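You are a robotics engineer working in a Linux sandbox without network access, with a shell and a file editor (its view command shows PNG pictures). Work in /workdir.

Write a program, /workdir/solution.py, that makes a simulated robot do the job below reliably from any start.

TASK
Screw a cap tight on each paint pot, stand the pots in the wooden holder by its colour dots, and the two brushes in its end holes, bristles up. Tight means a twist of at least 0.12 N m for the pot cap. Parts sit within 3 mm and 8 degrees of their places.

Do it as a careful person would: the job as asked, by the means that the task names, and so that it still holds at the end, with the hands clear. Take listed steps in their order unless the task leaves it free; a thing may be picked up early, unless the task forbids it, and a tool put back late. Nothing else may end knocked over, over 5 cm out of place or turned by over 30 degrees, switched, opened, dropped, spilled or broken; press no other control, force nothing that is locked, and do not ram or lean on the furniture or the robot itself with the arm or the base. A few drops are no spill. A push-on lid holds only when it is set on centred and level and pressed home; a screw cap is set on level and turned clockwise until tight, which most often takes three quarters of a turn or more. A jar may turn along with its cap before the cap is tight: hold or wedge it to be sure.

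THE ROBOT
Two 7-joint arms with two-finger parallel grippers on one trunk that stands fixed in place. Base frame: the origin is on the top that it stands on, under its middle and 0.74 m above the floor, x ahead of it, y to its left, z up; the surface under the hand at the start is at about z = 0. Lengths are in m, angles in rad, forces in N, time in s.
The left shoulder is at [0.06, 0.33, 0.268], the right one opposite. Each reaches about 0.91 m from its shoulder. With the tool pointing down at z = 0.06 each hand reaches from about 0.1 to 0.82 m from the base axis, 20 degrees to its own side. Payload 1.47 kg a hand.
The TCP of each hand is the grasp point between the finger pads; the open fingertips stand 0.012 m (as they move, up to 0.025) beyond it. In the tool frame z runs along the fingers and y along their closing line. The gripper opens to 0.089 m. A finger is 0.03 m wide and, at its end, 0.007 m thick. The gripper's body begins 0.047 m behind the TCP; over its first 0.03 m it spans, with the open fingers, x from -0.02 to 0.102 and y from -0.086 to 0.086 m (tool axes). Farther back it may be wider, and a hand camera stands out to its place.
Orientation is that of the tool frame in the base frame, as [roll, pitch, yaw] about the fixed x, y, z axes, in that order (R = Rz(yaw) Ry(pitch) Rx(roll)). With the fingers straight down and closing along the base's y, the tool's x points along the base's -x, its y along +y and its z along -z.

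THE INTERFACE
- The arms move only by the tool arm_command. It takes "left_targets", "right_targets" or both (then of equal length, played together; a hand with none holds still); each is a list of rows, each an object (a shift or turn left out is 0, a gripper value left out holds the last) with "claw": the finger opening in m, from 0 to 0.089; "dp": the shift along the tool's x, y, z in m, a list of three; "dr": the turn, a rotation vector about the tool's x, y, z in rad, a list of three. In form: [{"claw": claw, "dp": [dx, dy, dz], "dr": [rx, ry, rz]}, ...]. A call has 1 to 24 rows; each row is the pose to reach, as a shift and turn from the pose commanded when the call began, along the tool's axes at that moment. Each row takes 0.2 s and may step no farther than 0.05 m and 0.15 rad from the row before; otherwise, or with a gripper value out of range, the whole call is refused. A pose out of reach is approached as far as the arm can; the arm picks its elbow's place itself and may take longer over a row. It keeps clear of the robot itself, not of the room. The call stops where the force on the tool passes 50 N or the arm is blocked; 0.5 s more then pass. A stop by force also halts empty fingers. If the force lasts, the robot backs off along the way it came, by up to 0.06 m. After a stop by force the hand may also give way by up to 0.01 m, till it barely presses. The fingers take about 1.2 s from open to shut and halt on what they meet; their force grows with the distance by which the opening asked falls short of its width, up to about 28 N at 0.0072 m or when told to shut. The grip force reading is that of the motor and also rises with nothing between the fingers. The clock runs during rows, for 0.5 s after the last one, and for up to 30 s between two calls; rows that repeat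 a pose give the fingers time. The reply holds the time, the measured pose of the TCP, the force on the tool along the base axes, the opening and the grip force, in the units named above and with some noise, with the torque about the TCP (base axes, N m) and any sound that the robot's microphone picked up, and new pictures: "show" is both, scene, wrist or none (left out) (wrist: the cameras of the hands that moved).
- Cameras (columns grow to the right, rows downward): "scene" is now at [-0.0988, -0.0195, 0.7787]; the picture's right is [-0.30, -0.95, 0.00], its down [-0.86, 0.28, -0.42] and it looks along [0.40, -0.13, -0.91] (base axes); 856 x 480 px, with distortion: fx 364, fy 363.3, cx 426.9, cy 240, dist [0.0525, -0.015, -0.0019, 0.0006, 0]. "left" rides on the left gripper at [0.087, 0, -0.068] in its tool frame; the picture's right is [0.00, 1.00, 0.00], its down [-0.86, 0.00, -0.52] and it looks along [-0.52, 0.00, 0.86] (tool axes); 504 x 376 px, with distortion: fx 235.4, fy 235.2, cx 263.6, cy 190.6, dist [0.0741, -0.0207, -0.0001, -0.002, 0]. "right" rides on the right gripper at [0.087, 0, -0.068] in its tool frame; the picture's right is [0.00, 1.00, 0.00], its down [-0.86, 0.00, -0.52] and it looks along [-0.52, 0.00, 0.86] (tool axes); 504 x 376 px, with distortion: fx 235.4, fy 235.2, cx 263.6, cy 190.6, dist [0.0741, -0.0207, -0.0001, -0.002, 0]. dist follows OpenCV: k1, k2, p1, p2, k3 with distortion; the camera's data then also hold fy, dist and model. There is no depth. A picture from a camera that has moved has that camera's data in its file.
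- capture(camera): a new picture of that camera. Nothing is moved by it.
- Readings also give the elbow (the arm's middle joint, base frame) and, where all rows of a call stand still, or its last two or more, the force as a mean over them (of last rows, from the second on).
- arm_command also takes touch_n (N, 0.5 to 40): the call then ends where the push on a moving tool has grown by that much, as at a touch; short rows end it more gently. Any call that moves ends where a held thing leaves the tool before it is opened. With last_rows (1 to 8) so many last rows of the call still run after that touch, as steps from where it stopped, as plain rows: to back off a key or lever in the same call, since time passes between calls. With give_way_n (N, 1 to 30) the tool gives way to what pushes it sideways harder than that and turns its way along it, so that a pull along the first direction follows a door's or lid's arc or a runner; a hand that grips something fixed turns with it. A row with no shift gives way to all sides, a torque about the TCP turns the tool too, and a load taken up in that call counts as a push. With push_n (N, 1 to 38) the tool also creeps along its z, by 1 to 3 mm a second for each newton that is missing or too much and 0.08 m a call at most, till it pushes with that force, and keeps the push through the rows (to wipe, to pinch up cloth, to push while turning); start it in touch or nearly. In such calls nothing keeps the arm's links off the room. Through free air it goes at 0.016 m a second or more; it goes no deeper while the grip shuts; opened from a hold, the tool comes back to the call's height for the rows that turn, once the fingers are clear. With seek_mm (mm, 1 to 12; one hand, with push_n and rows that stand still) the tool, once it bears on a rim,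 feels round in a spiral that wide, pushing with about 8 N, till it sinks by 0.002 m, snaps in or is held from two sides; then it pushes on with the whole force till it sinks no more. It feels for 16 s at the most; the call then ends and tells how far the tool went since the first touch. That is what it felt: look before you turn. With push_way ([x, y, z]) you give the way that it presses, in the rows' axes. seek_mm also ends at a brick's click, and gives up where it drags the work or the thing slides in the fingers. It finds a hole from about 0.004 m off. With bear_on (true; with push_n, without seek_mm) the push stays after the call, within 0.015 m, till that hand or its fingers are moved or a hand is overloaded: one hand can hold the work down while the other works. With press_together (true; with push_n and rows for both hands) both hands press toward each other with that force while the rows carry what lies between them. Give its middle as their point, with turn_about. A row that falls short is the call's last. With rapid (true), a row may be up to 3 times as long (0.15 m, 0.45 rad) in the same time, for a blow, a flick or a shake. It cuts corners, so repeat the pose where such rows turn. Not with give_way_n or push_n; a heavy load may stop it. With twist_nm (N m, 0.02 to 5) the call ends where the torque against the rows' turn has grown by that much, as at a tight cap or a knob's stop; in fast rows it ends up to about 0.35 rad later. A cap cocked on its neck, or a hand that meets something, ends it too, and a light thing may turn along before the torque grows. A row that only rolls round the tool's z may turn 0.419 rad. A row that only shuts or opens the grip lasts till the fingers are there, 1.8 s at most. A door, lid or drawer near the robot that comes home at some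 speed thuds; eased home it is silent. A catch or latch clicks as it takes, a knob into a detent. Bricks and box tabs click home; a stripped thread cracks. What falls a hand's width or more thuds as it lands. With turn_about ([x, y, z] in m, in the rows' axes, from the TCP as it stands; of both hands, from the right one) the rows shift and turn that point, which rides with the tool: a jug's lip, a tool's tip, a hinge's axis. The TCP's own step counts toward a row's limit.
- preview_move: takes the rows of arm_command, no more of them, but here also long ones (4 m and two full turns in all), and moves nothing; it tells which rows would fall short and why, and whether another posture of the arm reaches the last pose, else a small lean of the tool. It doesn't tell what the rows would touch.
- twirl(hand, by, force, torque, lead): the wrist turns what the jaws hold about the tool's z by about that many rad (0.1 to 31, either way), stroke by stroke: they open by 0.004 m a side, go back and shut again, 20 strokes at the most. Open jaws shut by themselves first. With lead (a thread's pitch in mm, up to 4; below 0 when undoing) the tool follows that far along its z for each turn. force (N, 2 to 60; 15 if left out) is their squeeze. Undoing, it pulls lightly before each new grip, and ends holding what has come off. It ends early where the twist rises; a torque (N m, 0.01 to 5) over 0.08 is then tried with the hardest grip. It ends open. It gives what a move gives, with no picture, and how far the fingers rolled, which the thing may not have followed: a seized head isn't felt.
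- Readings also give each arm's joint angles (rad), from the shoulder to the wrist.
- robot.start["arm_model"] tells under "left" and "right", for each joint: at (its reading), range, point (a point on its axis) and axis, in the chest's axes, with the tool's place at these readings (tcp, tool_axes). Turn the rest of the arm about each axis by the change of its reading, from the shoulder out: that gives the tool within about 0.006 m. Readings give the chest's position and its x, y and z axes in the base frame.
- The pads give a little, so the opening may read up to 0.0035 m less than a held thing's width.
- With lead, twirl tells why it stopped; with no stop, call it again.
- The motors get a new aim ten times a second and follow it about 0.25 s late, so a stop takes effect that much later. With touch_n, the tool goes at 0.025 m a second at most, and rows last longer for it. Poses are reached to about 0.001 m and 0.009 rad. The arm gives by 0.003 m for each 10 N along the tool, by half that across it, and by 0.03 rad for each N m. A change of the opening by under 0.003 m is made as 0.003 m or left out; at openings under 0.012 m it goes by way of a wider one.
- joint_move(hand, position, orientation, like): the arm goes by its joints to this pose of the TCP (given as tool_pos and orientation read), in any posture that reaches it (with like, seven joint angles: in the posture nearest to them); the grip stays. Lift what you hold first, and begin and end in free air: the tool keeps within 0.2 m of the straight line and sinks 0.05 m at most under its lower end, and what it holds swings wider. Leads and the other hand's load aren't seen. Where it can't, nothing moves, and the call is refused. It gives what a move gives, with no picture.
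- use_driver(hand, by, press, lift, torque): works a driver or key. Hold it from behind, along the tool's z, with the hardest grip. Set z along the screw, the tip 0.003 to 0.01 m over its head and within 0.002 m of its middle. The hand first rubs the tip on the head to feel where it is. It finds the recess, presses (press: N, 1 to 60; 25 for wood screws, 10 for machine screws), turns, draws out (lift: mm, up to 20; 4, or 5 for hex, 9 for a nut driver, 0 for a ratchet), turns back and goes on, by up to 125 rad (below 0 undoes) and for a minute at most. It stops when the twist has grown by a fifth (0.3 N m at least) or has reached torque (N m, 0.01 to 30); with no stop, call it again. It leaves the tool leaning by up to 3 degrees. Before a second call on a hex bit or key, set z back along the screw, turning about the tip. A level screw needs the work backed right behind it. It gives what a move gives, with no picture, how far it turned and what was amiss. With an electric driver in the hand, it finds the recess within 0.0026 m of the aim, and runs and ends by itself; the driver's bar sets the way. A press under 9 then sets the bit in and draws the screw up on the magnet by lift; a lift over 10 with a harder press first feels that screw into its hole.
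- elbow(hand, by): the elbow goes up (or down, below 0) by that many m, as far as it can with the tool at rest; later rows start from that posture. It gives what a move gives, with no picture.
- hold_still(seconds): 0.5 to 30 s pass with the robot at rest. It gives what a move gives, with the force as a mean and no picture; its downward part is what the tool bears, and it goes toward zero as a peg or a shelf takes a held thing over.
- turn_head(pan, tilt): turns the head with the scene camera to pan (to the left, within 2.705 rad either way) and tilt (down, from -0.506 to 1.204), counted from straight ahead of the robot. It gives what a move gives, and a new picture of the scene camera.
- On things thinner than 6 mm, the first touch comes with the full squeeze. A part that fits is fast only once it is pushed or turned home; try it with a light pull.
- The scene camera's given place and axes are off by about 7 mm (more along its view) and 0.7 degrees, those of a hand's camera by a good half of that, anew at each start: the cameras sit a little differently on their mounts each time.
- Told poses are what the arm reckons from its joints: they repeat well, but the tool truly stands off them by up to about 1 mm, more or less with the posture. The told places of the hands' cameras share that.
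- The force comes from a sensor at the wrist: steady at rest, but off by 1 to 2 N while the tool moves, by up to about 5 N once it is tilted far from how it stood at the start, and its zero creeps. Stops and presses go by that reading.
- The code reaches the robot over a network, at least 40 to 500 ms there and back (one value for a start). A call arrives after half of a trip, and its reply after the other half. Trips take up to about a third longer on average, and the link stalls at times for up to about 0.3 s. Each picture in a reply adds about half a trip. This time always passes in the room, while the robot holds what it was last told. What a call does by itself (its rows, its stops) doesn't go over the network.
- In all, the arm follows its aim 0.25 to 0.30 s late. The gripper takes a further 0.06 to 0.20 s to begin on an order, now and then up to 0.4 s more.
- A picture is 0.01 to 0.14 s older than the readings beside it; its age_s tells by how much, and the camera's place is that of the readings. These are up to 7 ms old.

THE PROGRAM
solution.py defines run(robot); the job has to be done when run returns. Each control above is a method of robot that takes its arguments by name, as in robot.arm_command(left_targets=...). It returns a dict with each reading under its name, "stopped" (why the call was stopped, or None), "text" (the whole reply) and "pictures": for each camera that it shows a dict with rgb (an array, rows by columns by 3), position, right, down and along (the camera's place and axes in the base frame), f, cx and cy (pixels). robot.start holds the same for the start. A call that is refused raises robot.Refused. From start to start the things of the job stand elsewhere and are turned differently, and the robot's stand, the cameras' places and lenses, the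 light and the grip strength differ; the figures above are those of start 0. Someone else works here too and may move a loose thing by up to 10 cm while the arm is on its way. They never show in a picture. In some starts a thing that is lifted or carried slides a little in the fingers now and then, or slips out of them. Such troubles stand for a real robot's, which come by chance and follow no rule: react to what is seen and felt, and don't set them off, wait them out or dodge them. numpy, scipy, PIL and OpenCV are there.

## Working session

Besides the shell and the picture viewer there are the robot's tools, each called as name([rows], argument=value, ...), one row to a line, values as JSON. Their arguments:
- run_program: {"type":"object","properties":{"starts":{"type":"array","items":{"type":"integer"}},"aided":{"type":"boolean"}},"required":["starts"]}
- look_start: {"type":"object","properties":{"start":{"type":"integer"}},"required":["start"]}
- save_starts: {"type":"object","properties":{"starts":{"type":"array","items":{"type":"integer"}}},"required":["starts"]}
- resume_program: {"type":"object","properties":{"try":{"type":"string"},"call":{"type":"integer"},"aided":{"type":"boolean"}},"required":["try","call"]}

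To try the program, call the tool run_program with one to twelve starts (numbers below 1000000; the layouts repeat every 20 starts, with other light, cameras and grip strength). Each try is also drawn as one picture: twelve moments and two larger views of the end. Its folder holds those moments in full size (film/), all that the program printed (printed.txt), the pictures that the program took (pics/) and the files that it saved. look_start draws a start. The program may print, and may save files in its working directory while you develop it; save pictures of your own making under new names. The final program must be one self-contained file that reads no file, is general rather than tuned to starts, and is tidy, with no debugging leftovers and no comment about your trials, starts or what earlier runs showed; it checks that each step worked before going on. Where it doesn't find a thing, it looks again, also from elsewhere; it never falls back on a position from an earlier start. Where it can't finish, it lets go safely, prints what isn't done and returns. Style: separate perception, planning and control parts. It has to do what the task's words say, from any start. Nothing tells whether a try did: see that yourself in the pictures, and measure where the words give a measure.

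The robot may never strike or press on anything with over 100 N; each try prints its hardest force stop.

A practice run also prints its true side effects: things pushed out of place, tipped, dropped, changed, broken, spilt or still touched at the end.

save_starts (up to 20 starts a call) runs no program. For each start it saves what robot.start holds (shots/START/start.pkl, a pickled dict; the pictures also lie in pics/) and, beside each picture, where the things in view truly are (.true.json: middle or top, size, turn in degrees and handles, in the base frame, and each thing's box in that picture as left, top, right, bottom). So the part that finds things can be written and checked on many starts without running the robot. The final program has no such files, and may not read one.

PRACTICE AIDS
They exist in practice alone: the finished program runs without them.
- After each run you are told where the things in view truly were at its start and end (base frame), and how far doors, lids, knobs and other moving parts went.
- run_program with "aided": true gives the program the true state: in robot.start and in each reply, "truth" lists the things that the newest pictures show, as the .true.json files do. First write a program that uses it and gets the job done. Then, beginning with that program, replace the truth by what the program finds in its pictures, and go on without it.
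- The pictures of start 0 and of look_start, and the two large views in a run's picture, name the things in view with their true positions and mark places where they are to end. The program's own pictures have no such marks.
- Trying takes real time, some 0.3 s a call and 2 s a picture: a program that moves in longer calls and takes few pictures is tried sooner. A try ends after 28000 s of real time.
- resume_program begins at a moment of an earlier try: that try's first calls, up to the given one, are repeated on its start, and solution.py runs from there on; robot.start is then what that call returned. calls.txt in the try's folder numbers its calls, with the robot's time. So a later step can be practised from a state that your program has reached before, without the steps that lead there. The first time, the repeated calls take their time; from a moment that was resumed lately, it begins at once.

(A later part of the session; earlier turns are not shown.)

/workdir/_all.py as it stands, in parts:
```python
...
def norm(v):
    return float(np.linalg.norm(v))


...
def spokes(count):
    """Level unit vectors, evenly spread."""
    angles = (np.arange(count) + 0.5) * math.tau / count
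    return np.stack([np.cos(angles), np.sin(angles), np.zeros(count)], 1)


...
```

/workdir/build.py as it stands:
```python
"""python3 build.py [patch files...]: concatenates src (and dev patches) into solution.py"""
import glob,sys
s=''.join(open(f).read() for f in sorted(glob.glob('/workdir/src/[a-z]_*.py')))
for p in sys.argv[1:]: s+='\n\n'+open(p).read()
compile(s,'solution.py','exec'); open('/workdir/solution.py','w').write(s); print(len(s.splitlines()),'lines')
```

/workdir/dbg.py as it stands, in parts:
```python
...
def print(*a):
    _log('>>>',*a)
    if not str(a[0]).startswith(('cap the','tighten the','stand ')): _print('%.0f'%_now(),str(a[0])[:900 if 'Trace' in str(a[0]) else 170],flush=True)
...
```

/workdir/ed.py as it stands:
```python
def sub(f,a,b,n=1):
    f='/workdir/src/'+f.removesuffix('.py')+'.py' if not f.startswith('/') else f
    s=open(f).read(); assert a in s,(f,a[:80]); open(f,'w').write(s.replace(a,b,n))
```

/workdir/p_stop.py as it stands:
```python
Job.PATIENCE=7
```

```bash
cd /workdir && sed -n '30,40p' runs/023_start0/calls.txt | cut -c1-120; cat > solution.py <<'E'
import numpy as np
from scipy.spatial.transform import Rotation
def run(robot):
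    r=robot.hold_still(seconds=1)
    R=Rotation.from_euler('xyz',r['right_orientation']).as_matrix(); f0=np.array(r['right_wrist_force']); m0=np.array(r['right_moment'])
    print(r['right_tool_pos'],f0,m0)
    for i in range(5):
        row={'dp':(R.T@[0,0,-0.0012]).tolist()}
        r=robot.arm_command(right_targets=[row]*4)
        f=np.array(r['right_wrist_force'])-f0; m=np.array(r['right_moment'])-m0
        print(r['right_tool_pos'],f.round(1),m.round(2),'nearest point on line of force',(np.cross(f,m)/(f@f+1e-9)).round(3))
        if np.linalg.norm(f)>7: break
    robot.capture(camera='scene'); robot.capture(camera='right')
E
```

```text
30 71.4 s arm_command
31 73.1 s arm_command
32 73.2 s capture
33 76.7 s arm_command
34 80.6 s arm_command
35 83.3 s arm_command
36 85.9 s arm_command
37 88.5 s arm_command
38 89.6 s arm_command
39 92.7 s joint_move
40 97.3 s joint_move
```

resume_program(try="023_start0", call=34, aided=true)

```text
start 0: the program ran to its end; ended at 88 s after 7 calls; force stops 0; side effects: paint caddy is still touched; picture: runs/024_start0/film.png
truly, at the start (base frame, m): paint pot middle [0.409, -0.159, 0.031], turned -90.0 degrees; paint pot middle [0.406, 0.054, 0.031], turned 86.0 degrees; paint pot middle [0.395, -0.312, 0.031], turned 163.0 degrees; paint pot middle [0.409, -0.091, 0.031], turned -80.0 degrees; paint pot middle [0.409, -0.228, 0.031], turned -103.0 degrees; paint pot middle [0.389, -0.009, 0.031], turned -54.0 degrees; chubby brush middle [0.308, 0.11, 0.025], turned -90.0 degrees; chubby brush middle [0.308, -0.36, 0.025], turned -90.0 degrees; pot cap middle [0.1, 0.038, 0.007], turned -102.0 degrees; pot cap middle [0.214, -0.023, 0.016], turned 130.0 degrees; pot cap middle [0.156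, -0.115, 0.016], turned -64.0 degrees; pot cap middle [0.159, -0.193, 0.016], turned 94.0 degrees; pot cap middle [0.239, -0.24, 0.016], turned 5.0 degrees; pot cap middle [0.179, -0.282, 0.016], turned 6.0 degrees; paints leaflet middle [0.571, -0.125, 0.142], turned -90.0 degrees; paint holder middle [0.307, -0.125, 0.021], turned -90.0 degrees
truly, at the end (base frame, m): paint pot middle [0.409, -0.159, 0.031], turned -90.0 degrees; paint pot middle [0.406, 0.054, 0.031], turned 86.0 degrees; paint pot middle [0.395, -0.312, 0.031], turned 163.0 degrees; paint pot middle [0.409, -0.091, 0.031], turned -80.0 degrees; paint pot middle [0.409, -0.228, 0.031], turned -103.0 degrees; paint pot middle [0.389, -0.009, 0.031], turned -54.0 degrees; chubby brush middle [0.308, 0.11, 0.025], turned -90.0 degrees; chubby brush middle [0.308, -0.36, 0.025], turned -90.0 degrees; pot cap middle [0.1, 0.038, 0.007], turned -102.0 degrees; pot cap middle [0.214, -0.023, 0.016], turned 130.0 degrees; pot cap middle [0.156, -0.115, 0.016], turned -64.0 degrees; pot cap middle [0.159, -0.193, 0.016], turned 94.0 degrees; pot cap middle [0.239, -0.24, 0.016], turned 5.0 degrees; pot cap middle [0.179, -0.282, 0.016], turned 6.0 degrees; paint holder middle [0.307, -0.125, 0.021], turned -90.0 degrees; paints project board middle [0.412, -0.125, 0.013], turned -90.0 degrees
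[0.228, -0.0309, 0.0403] [ 0.4 -0.9  0.7] [ 0.03 -0.04 -0.08]
[0.2284, -0.031, 0.0395] [ 0.5 -0.3  1.1] [-0.06 -0.08 -0.01] nearest point on line of force [ 0.059 -0.039 -0.037]
[0.2283, -0.0307, 0.0386] [-1.  -0.2  4.7] [-0.27 -0.4  -0.08] nearest point on line of force [ 0.082 -0.058  0.015]
[0.2283, -0.0306, 0.0381] [-1.4 -0.6  6.7] [-0.37 -0.55 -0.12] nearest point on line of force [ 0.08  -0.056  0.012]
[0.2284, -0.0305, 0.0377] [-1.6 -1.   7.6] [-0.41 -0.62 -0.14] nearest point on line of force [ 0.079 -0.054  0.009]
```

```bash
cd /workdir && cat > e5.py <<'E'
from ed import sub
sub('f_chain','''                     + [(0.0, 0.0, z, 0.055) for z in (-0.11, -0.15, -0.2, -0.25)])
''','''                     + [(x, y, -0.083, 0.006) for x, y, _ in 0.05 * spokes(12)]
                     + [(0.0, 0.0, z, 0.055) for z in (-0.11, -0.15, -0.2, -0.25)])
''')
sub('j_job','''            except Setback as setback:
                print(f"setback while trying to {step}: {setback}")
                troubled = True
''','''            except Exception as setback:        # whatever went wrong, the hands must end empty and clear
                print(f"setback while trying to {step}: {setback}")
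                troubled = True
''')
E
python3 e5.py; cat t_plan.py; time python3 t_plan.py $(seq 0 19) 2>&1 | tail -45 | cut -c1-200
```

```text
from per import *
class FA:
    def __init__(s,q,tool): s.joints=q; s.tool=tool; s.opening=0.05; s.load=None
    hang=Arm.hang
def setup(n):
    st=pickle.load(open(f'shots/{n}/start.pkl','rb')); T=TRUTH[n]
    b=[x for x in T if 'brush' in x['name']]; H=np.mean([x['centre'] for x in b],0)-[0.001,0,0]
    w=World(); w.mat=Mat(level_pose(H[0]+0.105,H[1],MAT_TOP),0.064); w.holder=Holder(level_pose(H[0],H[1],HOLDER_TOP),list(PAINTS))
    pots=sorted([x for x in T if x['name']=='paint pot'],key=lambda x:-x['centre'][1])
    for p,x in zip(['orange','brown','pink','yellow','blue','red'],pots): w.things.append(Thing(p,level_pose(*x['centre']),Stage.OPEN))
    for x in T:
        if 'cap' in x['name']:
            t=math.radians(x['tilt']); c=np.array(x['centre'])
            if t>0:
                e=H[0]-0.16; d=(0.009/math.sin(t)); c=np.array([e,c[1],0.009])+(0.017-d)*np.array([math.cos(t),0,math.sin(t)])+0.0065*np.array([-math.sin(t),0,math.cos(t)])
            else: c[2]=0.0065+0.009*(c[2]>0.01)
            w.things.append(Thing('cap',Pose.along(c,np.array([-math.sin(t),0,math.cos(t)]))))
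        if 'brush' in x['name']:
            w.things.append(Thing('brush',Pose.along(np.array([*x['centre'][:2],0.0246]),X)))
            w.rests+=[Solid(level_pose(x['centre'][0]-0.071+a,x['centre'][1],0.013),(0.004,0.014,0.013)) for a in (0.012,0.095)]
    arms={s:FA(np.zeros(7),None) for s in OUTWARD}; P=Planner(st,w,arms)
    for s in arms: arms[s].joints=P.parks[s].joints; arms[s].tool=P.parks[s].tool
    return w,P,arms
def desc(r):
    return f"{r.side[0]} az{math.degrees(azimuth_of(r.tool.axes[:,0])):.0f} tilt{180-math.degrees(r.tool.tilt):.0f} c{r.cost:.2f} o{r.opening*1e3:.0f}"
def goto(P,arms,r,rise,low):
    a=arms[r.side]; g=drawn_back(r.tool,r.tool.pos[2]+rise) if not a.load else r.tool.shifted(rise*UP)
    try: q,bj=P.route(r,g); h='J'*bj+'h%.2f'%P.chains[r.side].poses(q)[-1].pos[2]+'V'*(len(q)-2)
    except Setback:
        h='NOPATH'; from t_dbg import who; ch=P.chains[r.side]; on=np.r_[hand_spheres(a.opening),load_spheres(a.load.thing.shape,a.load.grip)] if a.load else hand_spheres(a.opening)
        s,e=ch.solve([drawn_back(a.tool,0.14),drawn_back(g,0.14)],[a.joints,r.joints])[0]
        for q in np.linspace(s,e,7): print('NO      ',q,ch.forward(q[None])[0][0]*1e3,who(P,r.side,q,on,arms[OTHER[r.side]].joints))
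    a.joints=P.chains[r.side].solve([g],[r.joints])[0][0]; a.tool=g; return h
def home(P,arms):
    for s in arms: arms[s].joints=P.parks[s].joints; arms[s].tool=P.parks[s].tool; arms[s].load=None
def xfer(w,P,arms,th,seat,relay=True):
    home(P,arms); t=time.time(); pre=f"  {th} {th.pose.pos[:2]*1e3} t{math.degrees(th.pose.tilt):.0f}"
    try: r=P.transfer(th,seat)
    except Setback:
        print(pre,'NO DIRECT'); fs=P.relay(th)
        if not relay or th.name=='brush': return
        xfer(w,P,arms,th,fs,False); return xfer(w,P,arms,th,seat,False)
    h1=goto(P,arms,r,0.06,0.17); arms[r.side].tool=drawn_back(r.tool,r.tool.pos[2]+0.04) if th.name=='cap' else r.tool.shifted(0.04*UP); grip=r.tool.inverse()@th.pose; w.things.remove(th); a=arms[r.side]; a.load=Load(th,grip,r); a.opening=th.shape.width
    pl,_=P.delivery(r.side,seat); h2=goto(P,arms,pl,seat.depth+0.022,0.17*(th.name=='brush'))
    th.pose=seat.pose_for(th.shape); w.things.append(th)
    print(pre,desc(r),h1,'g',grip.pos*1e3,'->',desc(pl),h2,pl.joints if th.name=='brush' else '','%.1fs'%(time.time()-t))
if __name__=='__main__':
  np.set_printoptions(precision=1)
  for n in map(int,sys.argv[1:]):
    w,P,arms=setup(n); print('layout',n)
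    for paint in PAINTS:
        pot=w.named(paint)[0]; caps=w.named('cap'); pots=[o for o in w.things if o.stage==Stage.OPEN]
        D=np.array([[norm(c.pose.pos-o.pose.pos) for c in caps] for o in pots]); cap=caps[dict(zip(*linear_sum_assignment(D**2)))[pots.index(pot)]]
        xfer(w,P,arms,cap,Seat.on_pot(pot)); w.things.remove(cap); pot.restage(Stage.CAPPED); home(P,arms)
        r=P.screwing(pot); h=goto(P,arms,r,0.04,0.17); pot.restage(Stage.SCREWED); grip=r.tool.inverse()@pot.pose
        w.things.remove(pot); arms[r.side].load=Load(pot,grip,r); v=P.vise(r.side,pot,grip); h2=goto(P,arms,v,0,0); foot=v.tool.place(grip.pos)-pot.shape.length/2*UP
        sr=P.steadying(OTHER[r.side],foot,0.11); h3=goto(P,arms,sr,0,0.17); w.things.append(pot)
        print('     screw',desc(r),'sweep %.1f'%r.sweep,h,'vise',desc(v),'%.1f'%v.sweep,h2,desc(sr),sr.joints,h3)
    for paint,s in zip(PAINTS,SOCKETS): xfer(w,P,arms,w.named(paint)[0],Seat.in_holder(w.holder,s))
    for b,hh in zip(sorted(w.named('brush'),key=lambda b:-b.pose.pos[1]),END_HOLES): xfer(w,P,arms,b,Seat.in_holder(w.holder,hh))
  cap [157. 117.] t0 r az75 tilt0 c0.71 o52 Jh0.17 g [ 0.   0.  19.9] -> r az45 tilt0 c0.21 o46 h0.10  0.5s
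     screw l az-30 tilt0 c1.43 o42 sweep 2.4 Jh0.17 vise l az-50 tilt0 c1.02 o42 1.6 h0.22 r az-90 tilt80 c2.26 o60 [ 0.2 -0.4  0.   3.   1.6  1.3  0.5] Jh0.19
  cap [ 206. -245.] t0 l az60 tilt15 c2.19 o52 Jh0.17 g [ 8.  -0.  21.4] -> l az75 tilt15 c0.72 o46 h0.10  0.4s
     screw r az70 tilt0 c1.05 o42 sweep 3.1 Jh0.17 vise r az110 tilt0 c1.02 o42 1.6 h0.22 l az90 tilt80 c2.25 o60 [ 0.2 -0.4  0.   3.   1.6  1.3  0.5] Jh0.19
  cap [204. -41.] t0 l az-75 tilt0 c0.55 o52 Jh0.17 g [ 0.   0.  19.9] -> l az-60 tilt0 c0.10 o46 h0.10  0.5s
     screw r az90 tilt0 c1.09 o42 sweep 3.1 Jh0.17 vise r az100 tilt0 c1.02 o42 1.6 h0.22 l az90 tilt80 c2.25 o60 [ 0.2 -0.4  0.   3.   1.6  1.3  0.5] Jh0.19
  cap [ 207. -109.] t0 l az-90 tilt0 c0.82 o52 Jh0.17 g [ 0.   0.  19.9] -> l az-75 tilt0 c0.31 o46 h0.10  0.4s
     screw r az170 tilt0 c1.75 o42 sweep 2.1 Jh0.17 vise r az-180 tilt0 c1.02 o42 1.6 h0.22 l az90 tilt80 c2.25 o60 [ 0.2 -0.4  0.   3.   1.6  1.3  0.5] Jh0.19
  cap [148.  -3.] t0 l az-30 tilt0 c0.48 o52 Jh0.17 g [ 0.   0.  19.9] -> l az-0 tilt0 c0.04 o46 h0.10  0.4s
     screw l az10 tilt0 c1.10 o42 sweep 3.1 Jh0.17 vise l az0 tilt0 c1.02 o42 1.6 h0.22 r az-90 tilt80 c2.26 o60 [ 0.2 -0.4  0.   3.   1.6  1.3  0.5] Jh0.19
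  yellow pot [ 377. -118.] t0 r az30 tilt0 c0.03 o52 Jh0.17 g [ 0.   0.  32.1] -> r az45 tilt0 c0.02 o46 h0.13  0.5s
  orange pot [429. 101.] t0 l az-45 tilt0 c0.05 o52 Jh0.17 g [ 0.   0.  32.1] -> l az-75 tilt0 c0.02 o46 h0.13  0.4s
  red pot [ 409. -246.] t0 r az45 tilt0 c0.01 o52 Jh0.17 g [ 0.   0.  32.1] -> r az75 tilt0 c0.00 o46 h0.13  0.4s
  pink pot [409. -41.] t0 r az75 tilt0 c0.05 o52 Jh0.17 g [ 0.   0.  32.1] -> r az75 tilt0 c0.01 o46 h0.13  0.4s
  blue pot [ 445. -135.] t0 r az60 tilt0 c0.11 o52 Jh0.17 g [ 0.   0.  32.1] -> r az75 tilt0 c0.09 o46 h0.13  0.4s
  brown pot [409.  28.] t0 l az-60 tilt0 c0.27 o52 Jh0.17 g [ 0.   0.  32.1] -> l az-90 tilt0 c0.22 o46 h0.13  0.5s
  brush [308. 160.] t90 l az0 tilt25 c2.47 o30 Jh0.17 g [ 6.3  0.  15. ] -> l az-120 tilt65 c1.73 o24 Jh0.17 [ 0.2  0.3  0.   2.5  1.1  1.3 -2.7] 0.6s
  brush [ 308. -310.] t90 r az0 tilt25 c2.59 o30 h0.10 g [ 6.3  0.  15. ] -> r az105 tilt65 c1.88 o24 Jh0.17 [-0.3  0.2  0.   2.6  0.9  1.4 -2.8] 0.6s
layout 19
  cap [ 230. -108.] t0 l az-30 tilt0 c0.71 o52 Jh0.17 g [ 0.   0.  19.9] -> l az-15 tilt0 c0.19 o46 h0.10  0.4s
     screw r az90 tilt0 c1.06 o42 sweep 3.1 Jh0.17 vise r az110 tilt0 c1.02 o42 1.6 h0.22 l az90 tilt80 c2.25 o60 [ 0.2 -0.4  0.   3.   1.6  1.3  0.5] Jh0.19
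  cap [109. 130.] t0 r az165 tilt15 c1.79 o52 Jh0.17 g [-8.   0.  21.4] -> r az75 tilt15 c0.41 o46 h0.10  0.7s
     screw l az20 tilt0 c1.32 o42 sweep 3.1 Jh0.17 vise l az0 tilt0 c1.02 o42 1.6 h0.22 r az-90 tilt80 c2.26 o60 [ 0.2 -0.4  0.   3.   1.6  1.3  0.5] Jh0.19
  cap [ 156. -262.] t0 NO DIRECT
  cap [ 156. -262.] t0 l az45 tilt30 c2.52 o52 Jh0.17 g [11.   0.  21.4] -> l az75 tilt30 c0.61 o46 h0.11  1.1s
  cap [212. -55.] t0 r az90 tilt0 c0.57 o52 Jh0.17 g [ 0.   0.  19.9] -> r az30 tilt0 c0.00 o46 h0.10  0.5s
     screw r az50 tilt0 c1.10 o42 sweep 3.1 Jh0.17 vise r az100 tilt0 c1.02 o42 1.6 h0.22 l az90 tilt80 c2.25 o60 [ 0.2 -0.4  0.   3.   1.6  1.3  0.5] Jh0.19
  cap [133.5 -61. ] t18 NO DIRECT
  cap [133.5 -61. ] t18 l az-0 tilt12 c1.90 o52 Jh0.17 g [11.  -0.  21.4] -> l az75 tilt30 c0.61 o46 h0.11  1.3s
  cap [212. -55.] t0 l az-75 tilt0 c0.53 o52 Jh0.17 g [ 0.   0.  19.9] -> l az-60 tilt0 c0.07 o46 h0.10  0.5s
     screw r az100 tilt0 c1.07 o42 sweep 3.1 Jh0.17 vise r az110 tilt0 c1.02 o42 1.6 h0.22 l az90 tilt80 c2.25 o60 [ 0.2 -0.4  0.   3.   1.6  1.3  0.5] Jh0.19
  cap [ 141. -167.] t26 NO DIRECT
  cap [ 141. -167.] t26 l az-167 tilt8 c2.26 o52 Jh0.21 g [-11.    0.   21.4] -> l az-135 tilt30 c0.60 o46 h0.21  1.7s
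  cap [212. -55.] t0 r az90 tilt0 c0.57 o52 Jh0.17 g [ 0.   0.  19.9] -> r az60 tilt0 c0.00 o46 h0.10  0.5s
     screw r az80 tilt0 c1.05 o42 sweep 3.1 Jh0.17 vise r az110 tilt0 c1.02 o42 1.6 h0.22 l az90 tilt80 c2.25 o60 [ 0.2 -0.4  0.   3.   1.6  1.3  0.5] Jh0.19
  cap [162.  24.] t0 r az135 tilt0 c0.50 o52 Jh0.17 g [ 0.   0.  19.9] -> r az105 tilt0 c0.05 o46 h0.10  0.4s
     screw l az10 tilt0 c1.09 o42 sweep 3.1 Jh0.17 vise l az0 tilt0 c1.02 o42 1.6 h0.22 r az-90 tilt80 c2.26 o60 [ 0.2 -0.4  0.   3.   1.6  1.3  0.5] Jh0.19
  yellow pot [ 409. -109.] t0 r az75 tilt0 c0.04 o52 Jh0.17 g [ 0.   0.  32.1] -> r az90 tilt0 c0.02 o46 h0.13  0.4s
  orange pot [424. 112.] t0 l az-45 tilt0 c0.04 o52 Jh0.17 g [ 0.   0.  32.1] -> l az-75 tilt0 c0.02 o46 h0.13  0.4s
  red pot [ 420. -290.] t0 r az45 tilt0 c0.01 o52 Jh0.17 g [ 0.   0.  32.1] -> r az90 tilt0 c0.00 o46 h0.13  0.4s
  pink pot [375. -45.] t0 r az60 tilt0 c0.09 o52 Jh0.17 g [ 0.   0.  32.1] -> r az75 tilt0 c0.01 o46 h0.13  0.5s
  blue pot [ 409. -177.] t0 r az60 tilt0 c0.09 o52 Jh0.17 g [ 0.   0.  32.1] -> r az75 tilt0 c0.09 o46 h0.13  0.5s
  brown pot [386.  20.] t0 l az-60 tilt0 c0.26 o52 Jh0.17 g [ 0.   0.  32.1] -> l az-75 tilt0 c0.22 o46 h0.13  0.5s
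  brush [308. 160.] t90 l az0 tilt25 c2.47 o30 Jh0.17 g [ 6.3  0.  15. ] -> l az-120 tilt65 c1.73 o24 Jh0.17 [ 0.2  0.3  0.   2.5  1.1  1.3 -2.7] 0.6s
  brush [ 308. -310.] t90 r az0 tilt25 c2.59 o30 h0.10 g [ 6.3  0.  15. ] -> r az105 tilt65 c1.88 o24 Jh0.17 [-0.3  0.2  0.   2.6  0.9  1.4 -2.8] 0.6s
real	4m2.013s
user	4m1.657s
sys	0m0.374s
```

```bash
cd /workdir && python3 build.py dbg.py p_stop.py && python3 lint.py | head -3 | cut -c1-200
```

```text
2156 lines
undefined []
unused []
attrs? []
```

run_program(starts=[101,105,106,113,114,116,118,122], aided=true)

```text
start 101: the program ran to its end; ended at 1172 s after 663 calls; force stops 0; side effects: none; picture: runs/025_start101/film.png
truly, at the start (base frame, m): paint pot middle [0.459, -0.109, 0.031], turned -90.0 degrees; paint pot middle [0.459, 0.096, 0.031], turned -86.0 degrees; paint pot middle [0.459, -0.246, 0.031], turned -97.0 degrees; paint pot middle [0.473, -0.056, 0.031], turned -125.0 degrees; paint pot middle [0.425, -0.186, 0.031], turned 108.0 degrees; paint pot middle [0.438, 0.041, 0.031], turned -74.0 degrees; chubby brush middle [0.358, 0.16, 0.025], turned -90.0 degrees; chubby brush middle [0.358, -0.31, 0.025], turned -90.0 degrees; pot cap middle [0.193, 0.132, 0.014], turned -142.0 degrees; pot cap middle [0.253, 0.01, 0.016], turned 83.0 degrees; pot cap middle [0.219, -0.042, 0.016], turned -93.0 degrees; pot cap middle [0.273, -0.111, 0.016], turned -142.0 degrees; pot cap middle [0.205, -0.127, 0.016], turned 168.0 degrees; pot cap middle [0.206, -0.27, 0.016], turned 15.0 degrees; paints leaflet middle [0.621, -0.075, 0.142], turned -90.0 degrees; paint holder middle [0.357, -0.075, 0.021], turned -90.0 degrees
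truly, at the end (base frame, m): paint pot middle [0.365, 0.03, 0.037], turned -27.0 degrees; paint pot middle [0.365, -0.012, 0.037], turned -71.0 degrees; paint pot middle [0.365, -0.055, 0.037], turned -8.0 degrees; paint pot middle [0.365, -0.097, 0.037], turned 120.0 degrees; paint pot middle [0.365, -0.138, 0.037], turned -146.0 degrees; paint pot middle [0.365, -0.181, 0.037], turned 137.0 degrees; chubby brush middle [0.365, 0.073, 0.086], turned 164.0 degrees; chubby brush middle [0.364, -0.224, 0.086], turned 15.0 degrees; pot cap middle [0.365, -0.012, 0.055], turned -10.0 degrees; pot cap middle [0.365, -0.181, 0.055], turned 130.0 degrees; pot cap middle [0.365, -0.097, 0.055], turned -57.0 degrees; pot cap middle [0.365, 0.03, 0.055], turned 87.0 degrees; pot cap middle [0.365, -0.138, 0.055], turned 4.0 degrees; pot cap middle [0.365, -0.055, 0.055], turned -46.0 degrees; blue tape gun middle [0.314, 0.627, 0.029], turned 5.0 degrees
1172 all done

start 105: the program ran to its end; ended at 1122 s after 650 calls; force stops 0; side effects: none; picture: runs/025_start105/film.png
truly, at the start (base frame, m): paint pot middle [0.459, -0.059, 0.031], turned -90.0 degrees; paint pot middle [0.459, 0.146, 0.031], turned -86.0 degrees; paint pot middle [0.433, -0.19, 0.031], turned -18.0 degrees; paint pot middle [0.459, 0.009, 0.031], turned -80.0 degrees; paint pot middle [0.459, -0.128, 0.031], turned -103.0 degrees; paint pot middle [0.471, 0.088, 0.031], turned -57.0 degrees; chubby brush middle [0.358, 0.21, 0.025], turned -90.0 degrees; chubby brush middle [0.358, -0.26, 0.025], turned -90.0 degrees; pot cap middle [0.255, 0.193, 0.016], turned -85.0 degrees; pot cap middle [0.203, 0.089, 0.016], turned 121.0 degrees; pot cap middle [0.282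, 0.056, 0.016], turned -150.0 degrees; pot cap middle [0.257, -0.059, 0.016], turned -150.0 degrees; pot cap middle [0.237, -0.134, 0.016], turned -169.0 degrees; pot cap middle [0.256, -0.195, 0.016], turned -70.0 degrees; paint holder middle [0.357, -0.025, 0.021], turned -90.0 degrees; paints project board middle [0.462, -0.025, 0.013], turned -90.0 degrees
truly, at the end (base frame, m): paint pot middle [0.364, 0.081, 0.037], turned 151.0 degrees; paint pot middle [0.365, 0.039, 0.037], turned -56.0 degrees; paint pot middle [0.365, -0.004, 0.037], turned 44.0 degrees; paint pot middle [0.363, -0.045, 0.037], turned -79.0 degrees; paint pot middle [0.365, -0.088, 0.037], turned 156.0 degrees; paint pot middle [0.365, -0.129, 0.037], turned -41.0 degrees; chubby brush middle [0.363, 0.124, 0.086], turned -180.0 degrees; chubby brush middle [0.364, -0.173, 0.086], turned 32.0 degrees; pot cap middle [0.365, 0.039, 0.055], turned 110.0 degrees; pot cap middle [0.365, -0.129, 0.055], turned -72.0 degrees; pot cap middle [0.363, -0.045, 0.055], turned 46.0 degrees; pot cap middle [0.364, 0.081, 0.055], turned -104.0 degrees; pot cap middle [0.365, -0.088, 0.055], turned -179.0 degrees; pot cap middle [0.365, -0.004, 0.055], turned -173.0 degrees; blue tape gun middle [0.314, 0.677, 0.029], turned 5.0 degrees
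1122 all done

start 106: the program ran to its end; ended at 1183 s after 670 calls; force stops 0; side effects: none; picture: runs/025_start106/film.png
truly, at the start (base frame, m): paint pot middle [0.475, -0.072, 0.031], turned -58.0 degrees; paint pot middle [0.434, 0.122, 0.031], turned 171.0 degrees; paint pot middle [0.483, -0.226, 0.031], turned 148.0 degrees; paint pot middle [0.459, 0.009, 0.031], turned -80.0 degrees; paint pot middle [0.459, -0.127, 0.031], turned -103.0 degrees; paint pot middle [0.446, 0.066, 0.031], turned 15.0 degrees; chubby brush middle [0.358, 0.21, 0.025], turned -90.0 degrees; chubby brush middle [0.358, -0.26, 0.025], turned -90.0 degrees; pot cap middle [0.154, 0.212, 0.007], turned -24.0 degrees; pot cap middle [0.264, 0.077, 0.016], turned 130.0 degrees; pot cap middle [0.287, 0.008, 0.016], turned -105.0 degrees; pot cap middle [0.257, -0.059, 0.016], turned -150.0 degrees; pot cap middle [0.188, -0.106, 0.013], turned 166.0 degrees; pot cap middle [0.241, -0.185, 0.016], turned 55.0 degrees; paints leaflet middle [0.621, -0.025, 0.142], turned -90.0 degrees; paint holder middle [0.357, -0.025, 0.021], turned -90.0 degrees
truly, at the end (base frame, m): paint pot middle [0.365, 0.08, 0.037], turned -72.0 degrees; paint pot middle [0.365, 0.039, 0.037], turned -145.0 degrees; paint pot middle [0.365, -0.004, 0.037], turned 159.0 degrees; paint pot middle [0.364, -0.046, 0.037], turned -60.0 degrees; paint pot middle [0.365, -0.088, 0.037], turned -28.0 degrees; paint pot middle [0.366, -0.13, 0.037], turned 75.0 degrees; chubby brush middle [0.364, 0.124, 0.086], turned 179.0 degrees; chubby brush middle [0.365, -0.173, 0.086], turned 30.0 degrees; pot cap middle [0.365, 0.039, 0.055], turned 170.0 degrees; pot cap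 middle [0.366, -0.13, 0.055], turned 25.0 degrees; pot cap middle [0.364, -0.046, 0.055], turned 79.0 degrees; pot cap middle [0.365, 0.08, 0.055], turned -14.0 degrees; pot cap middle [0.365, -0.088, 0.055], turned 95.0 degrees; pot cap middle [0.365, -0.004, 0.055], turned -84.0 degrees; blue tape gun middle [0.313, 0.677, 0.029], turned 5.0 degrees
1183 all done

start 113: the program ran to its end; ended at 1140 s after 694 calls; force stops 0; side effects: none; picture: runs/025_start113/film.png
truly, at the start (base frame, m): paint pot middle [0.459, -0.059, 0.031], turned -90.0 degrees; paint pot middle [0.459, 0.146, 0.031], turned -86.0 degrees; paint pot middle [0.444, -0.203, 0.031], turned 13.0 degrees; paint pot middle [0.459, 0.009, 0.031], turned -80.0 degrees; paint pot middle [0.468, -0.111, 0.031], turned -18.0 degrees; paint pot middle [0.459, 0.078, 0.031], turned -74.0 degrees; chubby brush middle [0.358, 0.21, 0.025], turned -90.0 degrees; chubby brush middle [0.358, -0.26, 0.025], turned -90.0 degrees; pot cap middle [0.204, 0.162, 0.016], turned -138.0 degrees; pot cap middle [0.214, 0.085, 0.016], turned -160.0 degrees; pot cap middle [0.278, 0.04, 0.016], turned -17.0 degrees; pot cap middle [0.199, -0.048, 0.016], turned 85.0 degrees; pot cap middle [0.265, -0.127, 0.016], turned -110.0 degrees; pot cap middle [0.203, -0.147, 0.016], turned 31.0 degrees; paints leaflet middle [0.621, -0.025, 0.142], turned -90.0 degrees; paints project board middle [0.462, -0.025, 0.013], turned -90.0 degrees
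truly, at the end (base frame, m): paint pot middle [0.366, 0.079, 0.037], turned -15.0 degrees; paint pot middle [0.365, 0.038, 0.037], turned -71.0 degrees; paint pot middle [0.365, -0.005, 0.037], turned 88.0 degrees; paint pot middle [0.365, -0.047, 0.037], turned -35.0 degrees; paint pot middle [0.365, -0.089, 0.037], turned 11.0 degrees; paint pot middle [0.364, -0.131, 0.037], turned -45.0 degrees; chubby brush middle [0.367, 0.123, 0.086], turned 179.0 degrees; chubby brush middle [0.363, -0.173, 0.086], turned 30.0 degrees; pot cap middle [0.365, 0.038, 0.055], turned -18.0 degrees; pot cap middle [0.364, -0.131, 0.055], turned 20.0 degrees; pot cap middle [0.365, -0.047, 0.055], turned 177.0 degrees; pot cap middle [0.366, 0.079, 0.055], turned -50.0 degrees; pot cap middle [0.365, -0.089, 0.055], turned 84.0 degrees; pot cap middle [0.365, -0.005, 0.055], turned -61.0 degrees; blue tape gun middle [0.313, 0.677, 0.029], turned 5.0 degrees
650 setback while trying to tighten the blue pot: the blue pot slipped out of the fingers
1140 all done

start 114: the program ran to its end; ended at 1053 s after 675 calls; force stops 0; side effects: none; picture: runs/025_start114/film.png
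truly, at the start (base frame, m): paint pot middle [0.459, -0.059, 0.031], turned -90.0 degrees; paint pot middle [0.444, 0.129, 0.031], turned 4.0 degrees; paint pot middle [0.475, -0.187, 0.031], turned 49.0 degrees; paint pot middle [0.451, -0.003, 0.031], turned -54.0 degrees; paint pot middle [0.479, -0.122, 0.031], turned 116.0 degrees; paint pot middle [0.446, 0.058, 0.031], turned -19.0 degrees; chubby brush middle [0.358, 0.21, 0.025], turned -90.0 degrees; chubby brush middle [0.358, -0.26, 0.025], turned -90.0 degrees; pot cap middle [0.28, 0.143, 0.016], turned -180.0 degrees; pot cap middle [0.243, 0.071, 0.016], turned 99.0 degrees; pot cap middle [0.215, 0.01, 0.016], turned 146.0 degrees; pot cap middle [0.232, -0.068, 0.016], turned -67.0 degrees; pot cap middle [0.265, -0.127, 0.016], turned -110.0 degrees; pot cap middle [0.201, -0.155, 0.016], turned 66.0 degrees; paint holder middle [0.357, -0.025, 0.021], turned -90.0 degrees; paints leaflet middle [0.621, -0.025, 0.142], turned -90.0 degrees
truly, at the end (base frame, m): paint pot middle [0.364, 0.079, 0.037], turned -46.0 degrees; paint pot middle [0.364, 0.037, 0.037], turned 20.0 degrees; paint pot middle [0.363, -0.004, 0.037], turned 138.0 degrees; paint pot middle [0.363, -0.046, 0.037], turned -174.0 degrees; paint pot middle [0.363, -0.088, 0.037], turned 94.0 degrees; paint pot middle [0.363, -0.131, 0.037], turned 10.0 degrees; chubby brush middle [0.364, 0.122, 0.086], turned -179.0 degrees; chubby brush middle [0.362, -0.173, 0.086], turned 30.0 degrees; pot cap middle [0.364, 0.037, 0.055], turned 31.0 degrees; pot cap middle [0.363, -0.131, 0.055], turned -37.0 degrees; pot cap middle [0.363, -0.046, 0.055], turned 176.0 degrees; pot cap middle [0.364, 0.079, 0.055], turned 127.0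 degrees; pot cap middle [0.363, -0.088, 0.055], turned 33.0 degrees; pot cap middle [0.363, -0.004, 0.055], turned 6.0 degrees; blue tape gun middle [0.313, 0.677, 0.029], turned 5.0 degrees
69 setback while trying to cap the yellow pot: the right fingers shut to 0.0000 m, not on what was meant
1053 all done

start 116: the program ran to its end; ended at 1318 s after 744 calls; force stops 0; side effects: none; picture: runs/025_start116/film.png
truly, at the start (base frame, m): paint pot middle [0.409, -0.059, 0.031], turned -90.0 degrees; paint pot middle [0.409, 0.146, 0.031], turned -86.0 degrees; paint pot middle [0.438, -0.201, 0.031], turned -59.0 degrees; paint pot middle [0.408, 0.038, 0.031], turned -34.0 degrees; paint pot middle [0.409, -0.127, 0.031], turned -103.0 degrees; paint pot middle [0.436, 0.094, 0.031], turned 176.0 degrees; chubby brush middle [0.308, 0.21, 0.025], turned -90.0 degrees; chubby brush middle [0.308, -0.26, 0.025], turned -90.0 degrees; pot cap middle [0.205, 0.178, 0.016], turned -82.0 degrees; pot cap middle [0.214, 0.077, 0.016], turned 130.0 degrees; pot cap middle [0.15, 0.021, 0.016], turned -123.0 degrees; pot cap middle [0.234, -0.064, 0.016], turned 165.0 degrees; pot cap middle [0.215, -0.127, 0.016], turned -110.0 degrees; pot cap middle [0.184, -0.229, 0.016], turned -32.0 degrees; paints leaflet middle [0.571, -0.025, 0.142], turned -90.0 degrees; paints project board middle [0.412, -0.025, 0.013], turned -90.0 degrees
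truly, at the end (base frame, m): paint pot middle [0.312, 0.081, 0.037], turned -30.0 degrees; paint pot middle [0.313, 0.038, 0.037], turned -58.0 degrees; paint pot middle [0.312, -0.003, 0.037], turned -35.0 degrees; paint pot middle [0.312, -0.045, 0.037], turned -3.0 degrees; paint pot middle [0.312, -0.086, 0.037], turned -27.0 degrees; paint pot middle [0.312, -0.13, 0.037], turned -137.0 degrees; chubby brush middle [0.313, 0.123, 0.086], turned 165.0 degrees; chubby brush middle [0.312, -0.172, 0.086], turned 31.0 degrees; pot cap middle [0.313, 0.038, 0.055], turned 112.0 degrees; pot cap middle [0.312, -0.13, 0.055], turned -33.0 degrees; pot cap middle [0.312, -0.045, 0.055], turned 57.0 degrees; pot cap middle [0.312, 0.081, 0.055], turned 29.0 degrees; pot cap middle [0.312, -0.086, 0.055], turned 120.0 degrees; pot cap middle [0.312, -0.003, 0.055], turned -173.0 degrees; blue tape gun middle [0.263, 0.677, 0.029], turned 5.0 degrees
603 setback while trying to cap the blue pot: the left fingers shut to 0.0000 m, not on what was meant
1216 setback while trying to stand a brush in the second end hole: the brush does not stay put
1318 all done

start 118: the program ran to its end; ended at 1098 s after 659 calls; force stops 0; side effects: none; picture: runs/025_start118/film.png
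truly, at the start (base frame, m): paint pot middle [0.377, -0.118, 0.031], turned -26.0 degrees; paint pot middle [0.429, 0.101, 0.031], turned 113.0 degrees; paint pot middle [0.409, -0.246, 0.031], turned -97.0 degrees; paint pot middle [0.409, -0.041, 0.031], turned -80.0 degrees; paint pot middle [0.445, -0.135, 0.031], turned -5.0 degrees; paint pot middle [0.409, 0.028, 0.031], turned -74.0 degrees; chubby brush middle [0.308, 0.16, 0.025], turned -90.0 degrees; chubby brush middle [0.308, -0.31, 0.025], turned -90.0 degrees; pot cap middle [0.157, 0.117, 0.016], turned 11.0 degrees; pot cap middle [0.148, -0.003, 0.016], turned -16.0 degrees; pot cap middle [0.204, -0.041, 0.016], turned 170.0 degrees; pot cap middle [0.207, -0.109, 0.016], turned -150.0 degrees; pot cap middle [0.176, -0.185, 0.016], turned 111.0 degrees; pot cap middle [0.206, -0.245, 0.016], turned -70.0 degrees; paints leaflet middle [0.571, -0.075, 0.142], turned -90.0 degrees; paints project board middle [0.412, -0.075, 0.013], turned -90.0 degrees
truly, at the end (base frame, m): paint pot middle [0.314, 0.031, 0.037], turned 51.0 degrees; paint pot middle [0.314, -0.013, 0.037], turned 123.0 degrees; paint pot middle [0.313, -0.054, 0.037], turned -8.0 degrees; paint pot middle [0.313, -0.095, 0.037], turned -35.0 degrees; paint pot middle [0.314, -0.138, 0.037], turned -19.0 degrees; paint pot middle [0.314, -0.18, 0.037], turned -60.0 degrees; chubby brush middle [0.314, 0.073, 0.086], turned 166.0 degrees; chubby brush middle [0.314, -0.223, 0.086], turned 30.0 degrees; pot cap middle [0.314, -0.013, 0.055], turned 156.0 degrees; pot cap middle [0.314, -0.18, 0.055], turned -152.0 degrees; pot cap middle [0.313, -0.095, 0.055], turned 5.0 degrees; pot cap middle [0.314, -0.138, 0.055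], turned -74.0 degrees; pot cap middle [0.314, 0.031, 0.055], turned 25.0 degrees; pot cap middle [0.313, -0.054, 0.055], turned -146.0 degrees; blue tape gun middle [0.263, 0.627, 0.029], turned 5.0 degrees
1098 all done

start 122: the program ran to its end; ended at 1326 s after 652 calls; force stops 0; side effects: none; picture: runs/025_start122/film.png
truly, at the start (base frame, m): paint pot middle [0.488, -0.05, 0.031], turned 131.0 degrees; paint pot middle [0.459, 0.146, 0.031], turned -86.0 degrees; paint pot middle [0.427, -0.19, 0.031], turned 155.0 degrees; paint pot middle [0.485, 0.018, 0.031], turned 61.0 degrees; paint pot middle [0.459, -0.127, 0.031], turned -103.0 degrees; paint pot middle [0.459, 0.078, 0.031], turned -74.0 degrees; chubby brush middle [0.358, 0.21, 0.025], turned -90.0 degrees; chubby brush middle [0.358, -0.26, 0.025], turned -90.0 degrees; pot cap middle [0.216, 0.144, 0.016], turned -179.0 degrees; pot cap middle [0.231, 0.077, 0.016], turned 107.0 degrees; pot cap middle [0.289, -0.003, 0.016], turned -79.0 degrees; pot cap middle [0.291, -0.068, 0.016], turned -174.0 degrees; pot cap middle [0.241, -0.125, 0.016], turned 16.0 degrees; pot cap middle [0.282, -0.209, 0.016], turned -152.0 degrees; paint holder middle [0.357, -0.025, 0.021], turned -90.0 degrees; paints leaflet middle [0.621, -0.025, 0.142], turned -90.0 degrees
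truly, at the end (base frame, m): paint pot middle [0.364, 0.079, 0.037], turned 74.0 degrees; paint pot middle [0.365, 0.037, 0.037], turned -57.0 degrees; paint pot middle [0.363, -0.004, 0.037], turned -99.0 degrees; paint pot middle [0.363, -0.047, 0.037], turned 17.0 degrees; paint pot middle [0.363, -0.088, 0.037], turned -57.0 degrees; paint pot middle [0.363, -0.13, 0.037], turned -43.0 degrees; chubby brush middle [0.364, 0.123, 0.086], turned 180.0 degrees; chubby brush middle [0.363, -0.173, 0.086], turned 30.0 degrees; pot cap middle [0.365, 0.037, 0.055], turned 1.0 degrees; pot cap middle [0.363, -0.13, 0.055], turned -58.0 degrees; pot cap middle [0.363, -0.047, 0.055], turned 27.0 degrees; pot cap middle [0.364, 0.079, 0.055], turned -84.0 degrees; pot cap middle [0.363, -0.088, 0.055], turned -102.0 degrees; pot cap middle [0.363, -0.004, 0.055], turned 149.0 degrees; blue tape gun middle [0.313, 0.677, 0.029], turned 5.0 degrees
1326 all done
```

```bash
cd /workdir && grep -B9 -A3 "slipped" runs/025_start113/log.txt | cut -c1-170; sed -n '/slipped/,$p' runs/025_start113/log.txt | grep -m1 -A9 take_stock | grep blue | cut -c1-120;  grep -B12 -A1 "stay put" runs/025_start116/log.txt | cut -c1-170; sed -n '/stay put/,$p' runs/025_start116/log.txt | grep "brush\|travel . .*tilt[1-9]" | head -12 | cut -c1-170; for s in 101 105 106 113 114 116 118 122; do echo "== $s $(grep -c 'lower: False' runs/025_start$s/log.txt) $(grep 'tighten:' runs/025_start$s/log.txt | sed 's/.*tighten: //' | awk '{printf "%d:%s  ", NF, $NF}')"; grep "SLID\|SOUND\|UNSEEN\|feel_in" runs/025_start$s/log.txt | python3 -c "
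import sys,re
for l in sys.stdin:
    m=re.search(r'\[(.*)\] (\d+) deg',l)
    if not m or max(abs(float(x)) for x in m.group(1).split())>3.5 or int(m.group(2))>4: print(l.rstrip()[:120])"; done
```

```text
 618.5 #373    clasp: right 0.0343 tool [ 461.2 -113.2   67.7]
 628.3 #378    travel r [ 461.2 -113.7   67.3] az60 tilt0 c1.71 o42 q[ 0.5  0.2  0.   2.3 -0.   0.6 -0.6]
 633.5 #382    track: p57 blue pot3 [ 459.4 -113.5   32.8] t0 err [-0.6 -1.5 -0.1] tilt 0 capz 19
 633.5 #382    travel r [ 459.4 -113.5   66. ] az140 tilt0 c2.51 o42 q[ 0.5  0.2  0.   2.3 -0.   0.6 -1.9]
 638.5 #386    track: p58 blue pot3 [ 459.2 -112.8   32.8] t0 err [-0.8 -0.8 -0.1] tilt 0 capz 19
 642.9 #389    clasp: right 0.0341 tool [ 459.7 -112.9   66.3]
 648.4 #393  check_load: p59 grip [-0.4 -0.5 33. ] z [  0.7   0.3 -57.3] blue pot4 [ 458.1 -114.1   72.2] t1 err [-0.9 -2.1  1. ] tilt 0 capz 19
 648.4 #393  travel r [270.  -50.  216.1] az70 tilt0 c1.02 o42 q[ 0.9 -0.4  0.   2.5  0.   1.1 -0.3]
 650.1 #394    stop arm_command stopped in row 5 (right hand): the held thing left the tool; the commanded pose is now the measured one
 650.1 #394  >>> setback while trying to tighten the blue pot: the blue pot slipped out of the fingers
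 650.1 #394  recover 
 650.1 #394    withdraw 
 650.1 #394    unload 
         blue pot4 [ 415.2 -128.5   25.7] t88 err [-0.4 -1.5  0.6] tilt 88 capz 19
1175.0 #674  >>> stand a brush in the second end hole
1175.0 #674  travel r [ 321.  -187.7   86.3] az104 tilt64 c4.22 o30 q[-0.2  0.2  0.   2.6  1.   1.3 -2.8]
1192.5 #679  track: p124 brush [ 314.5 -170.4   85.5] t3 err [-1.5  2.6 -0.5] tilt 3
1192.5 #679  travel r [ 340.1 -486.1  250. ] az0 tilt0 c0.00 o88 q[-0.5 -0.5  0.   2.5  0.   1.2 -0.5]
1196.8 #680  travel l [ 321.6 -157.9   84.8] az-116 tilt67 c3.64 o30 q[ 0.7  0.5  0.   2.1  1.5  1.1 -2.5]
1201.2 #683  track: p125 brush [ 315.7 -178.2   84.3] t4 err [-0.3 -5.2 -1.7] tilt 3
1201.2 #683  travel l [339.9 433.9 250. ] az0 tilt0 c0.00 o88 q[-0.4 -0.6  0.   2.5  0.   1.2 -0.4]
1205.5 #684  travel r [ 318.6 -192.4   84.4] az94 tilt64 c4.02 o30 q[-0.2  0.1  0.   2.7  1.   1.3 -2.7]
1208.7 #686  track: p126 brush [ 314.6 -169.5   83.9] t2 err [-1.4  3.5 -2.1] tilt 3
1208.7 #686  travel r [ 340.1 -486.1  250. ] az0 tilt0 c0.00 o88 q[-0.5 -0.5  0.   2.5  0.   1.2 -0.5]
1213.1 #687  travel l [ 319.2 -155.8   83.6] az-103 tilt66 c3.61 o30 q[ 0.8  0.5  0.   2.2  1.7  1.  -2.6]
1216.3 #689  track: p127 brush [ 315.9 -178.1   83.2] t3 err [-0.1 -5.1 -2.8] tilt 3
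1216.3 #689  >>> setback while trying to stand a brush in the second end hole: the brush does not stay put
1216.3 #689  recover 
1216.3 #689  >>> setback while trying to stand a brush in the second end hole: the brush does not stay put
         brush [313.7 122.1  85.9] t0 err [ 0.7 -0.9 -0.1] tilt 0
         brush [ 315.8 -173.1   86. ] t3 err [-0.2 -0.1  0. ] tilt 3
1246.1 #708  >>> stand a brush in the second end hole
1246.1 #708  travel r [ 320.5 -186.8   85.7] az104 tilt66 c4.33 o30 q[-0.2  0.2  0.   2.6  1.   1.3 -2.8]
1259.2 #712  track: p137 brush [ 314.4 -169.4   84.4] t2 err [-1.6  3.6 -1.6] tilt 3
1271.0 #717  check_load: p138 grip [6.1 0.8 9.6] z [ 51.8   0.1 -24.5] brush [ 316.1 -171.1  126.2] t2 err [-0.9  1.9  0.2] tilt 3
1271.0 #718  check_load: p139 grip [6.1 0.8 9.6] z [ 51.8   0.1 -24.5] brush [ 316.1 -170.9  126. ] t2 err [-0.9  2.1  0. ] tilt 3
1274.0 #720  check_load: p140 grip [6.1 0.8 9.6] z [ 51.8   0.1 -24.5] brush [ 311.3 -168.8  107.7] t0 err [-0.7  2.2  0.7] tilt 0
         brush [313.8 122.9  85.7] t0 err [ 0.8 -0.1 -0.3] tilt 0
         brush [ 312.  -172.3   85.5] t1 err [ 0.  -0.3 -0.5] tilt 0
== 101 0 5:40/41  5:48/43  4:35/35  12:31/33  5:42/41  4:40/41  
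== 105 0 4:31/34  4:34/35  6:33/32  8:39/40  4:29/28  5:25/26  
== 106 0 4:38/37  6:30/33  9:32/33  8:34/34  6:30/25  5:43/40  
== 113 1 6:52/53  4:56/57  6:50/50  6:44/42  4:55/54  4:55/51  
== 114 1 7:61/65  5:40/41  4:38/36  4:42/41  7:41/40  6:56/61  
== 116 2 4:34/36  4:31/27  9:41/43  4:37/36  4:33/31  5:37/35  
1271.0 #717  SLID [ 0.5  0.8 -4.1] 0 deg
== 118 4 4:49/46  4:46/47  4:50/54  5:56/59  9:54/57  5:48/50  
  84.2 #40  SLID [-0.  -0.1 -1.3] 5 deg
 297.5 #171  SLID [-0.6 -0.3  9.7] 1 deg
 920.2 #547  SLID [-0.2  0.1  4. ] 0 deg
== 122 1 6:44/43  4:43/35  5:52/51  4:57/59  5:43/41  4:44/43  
```

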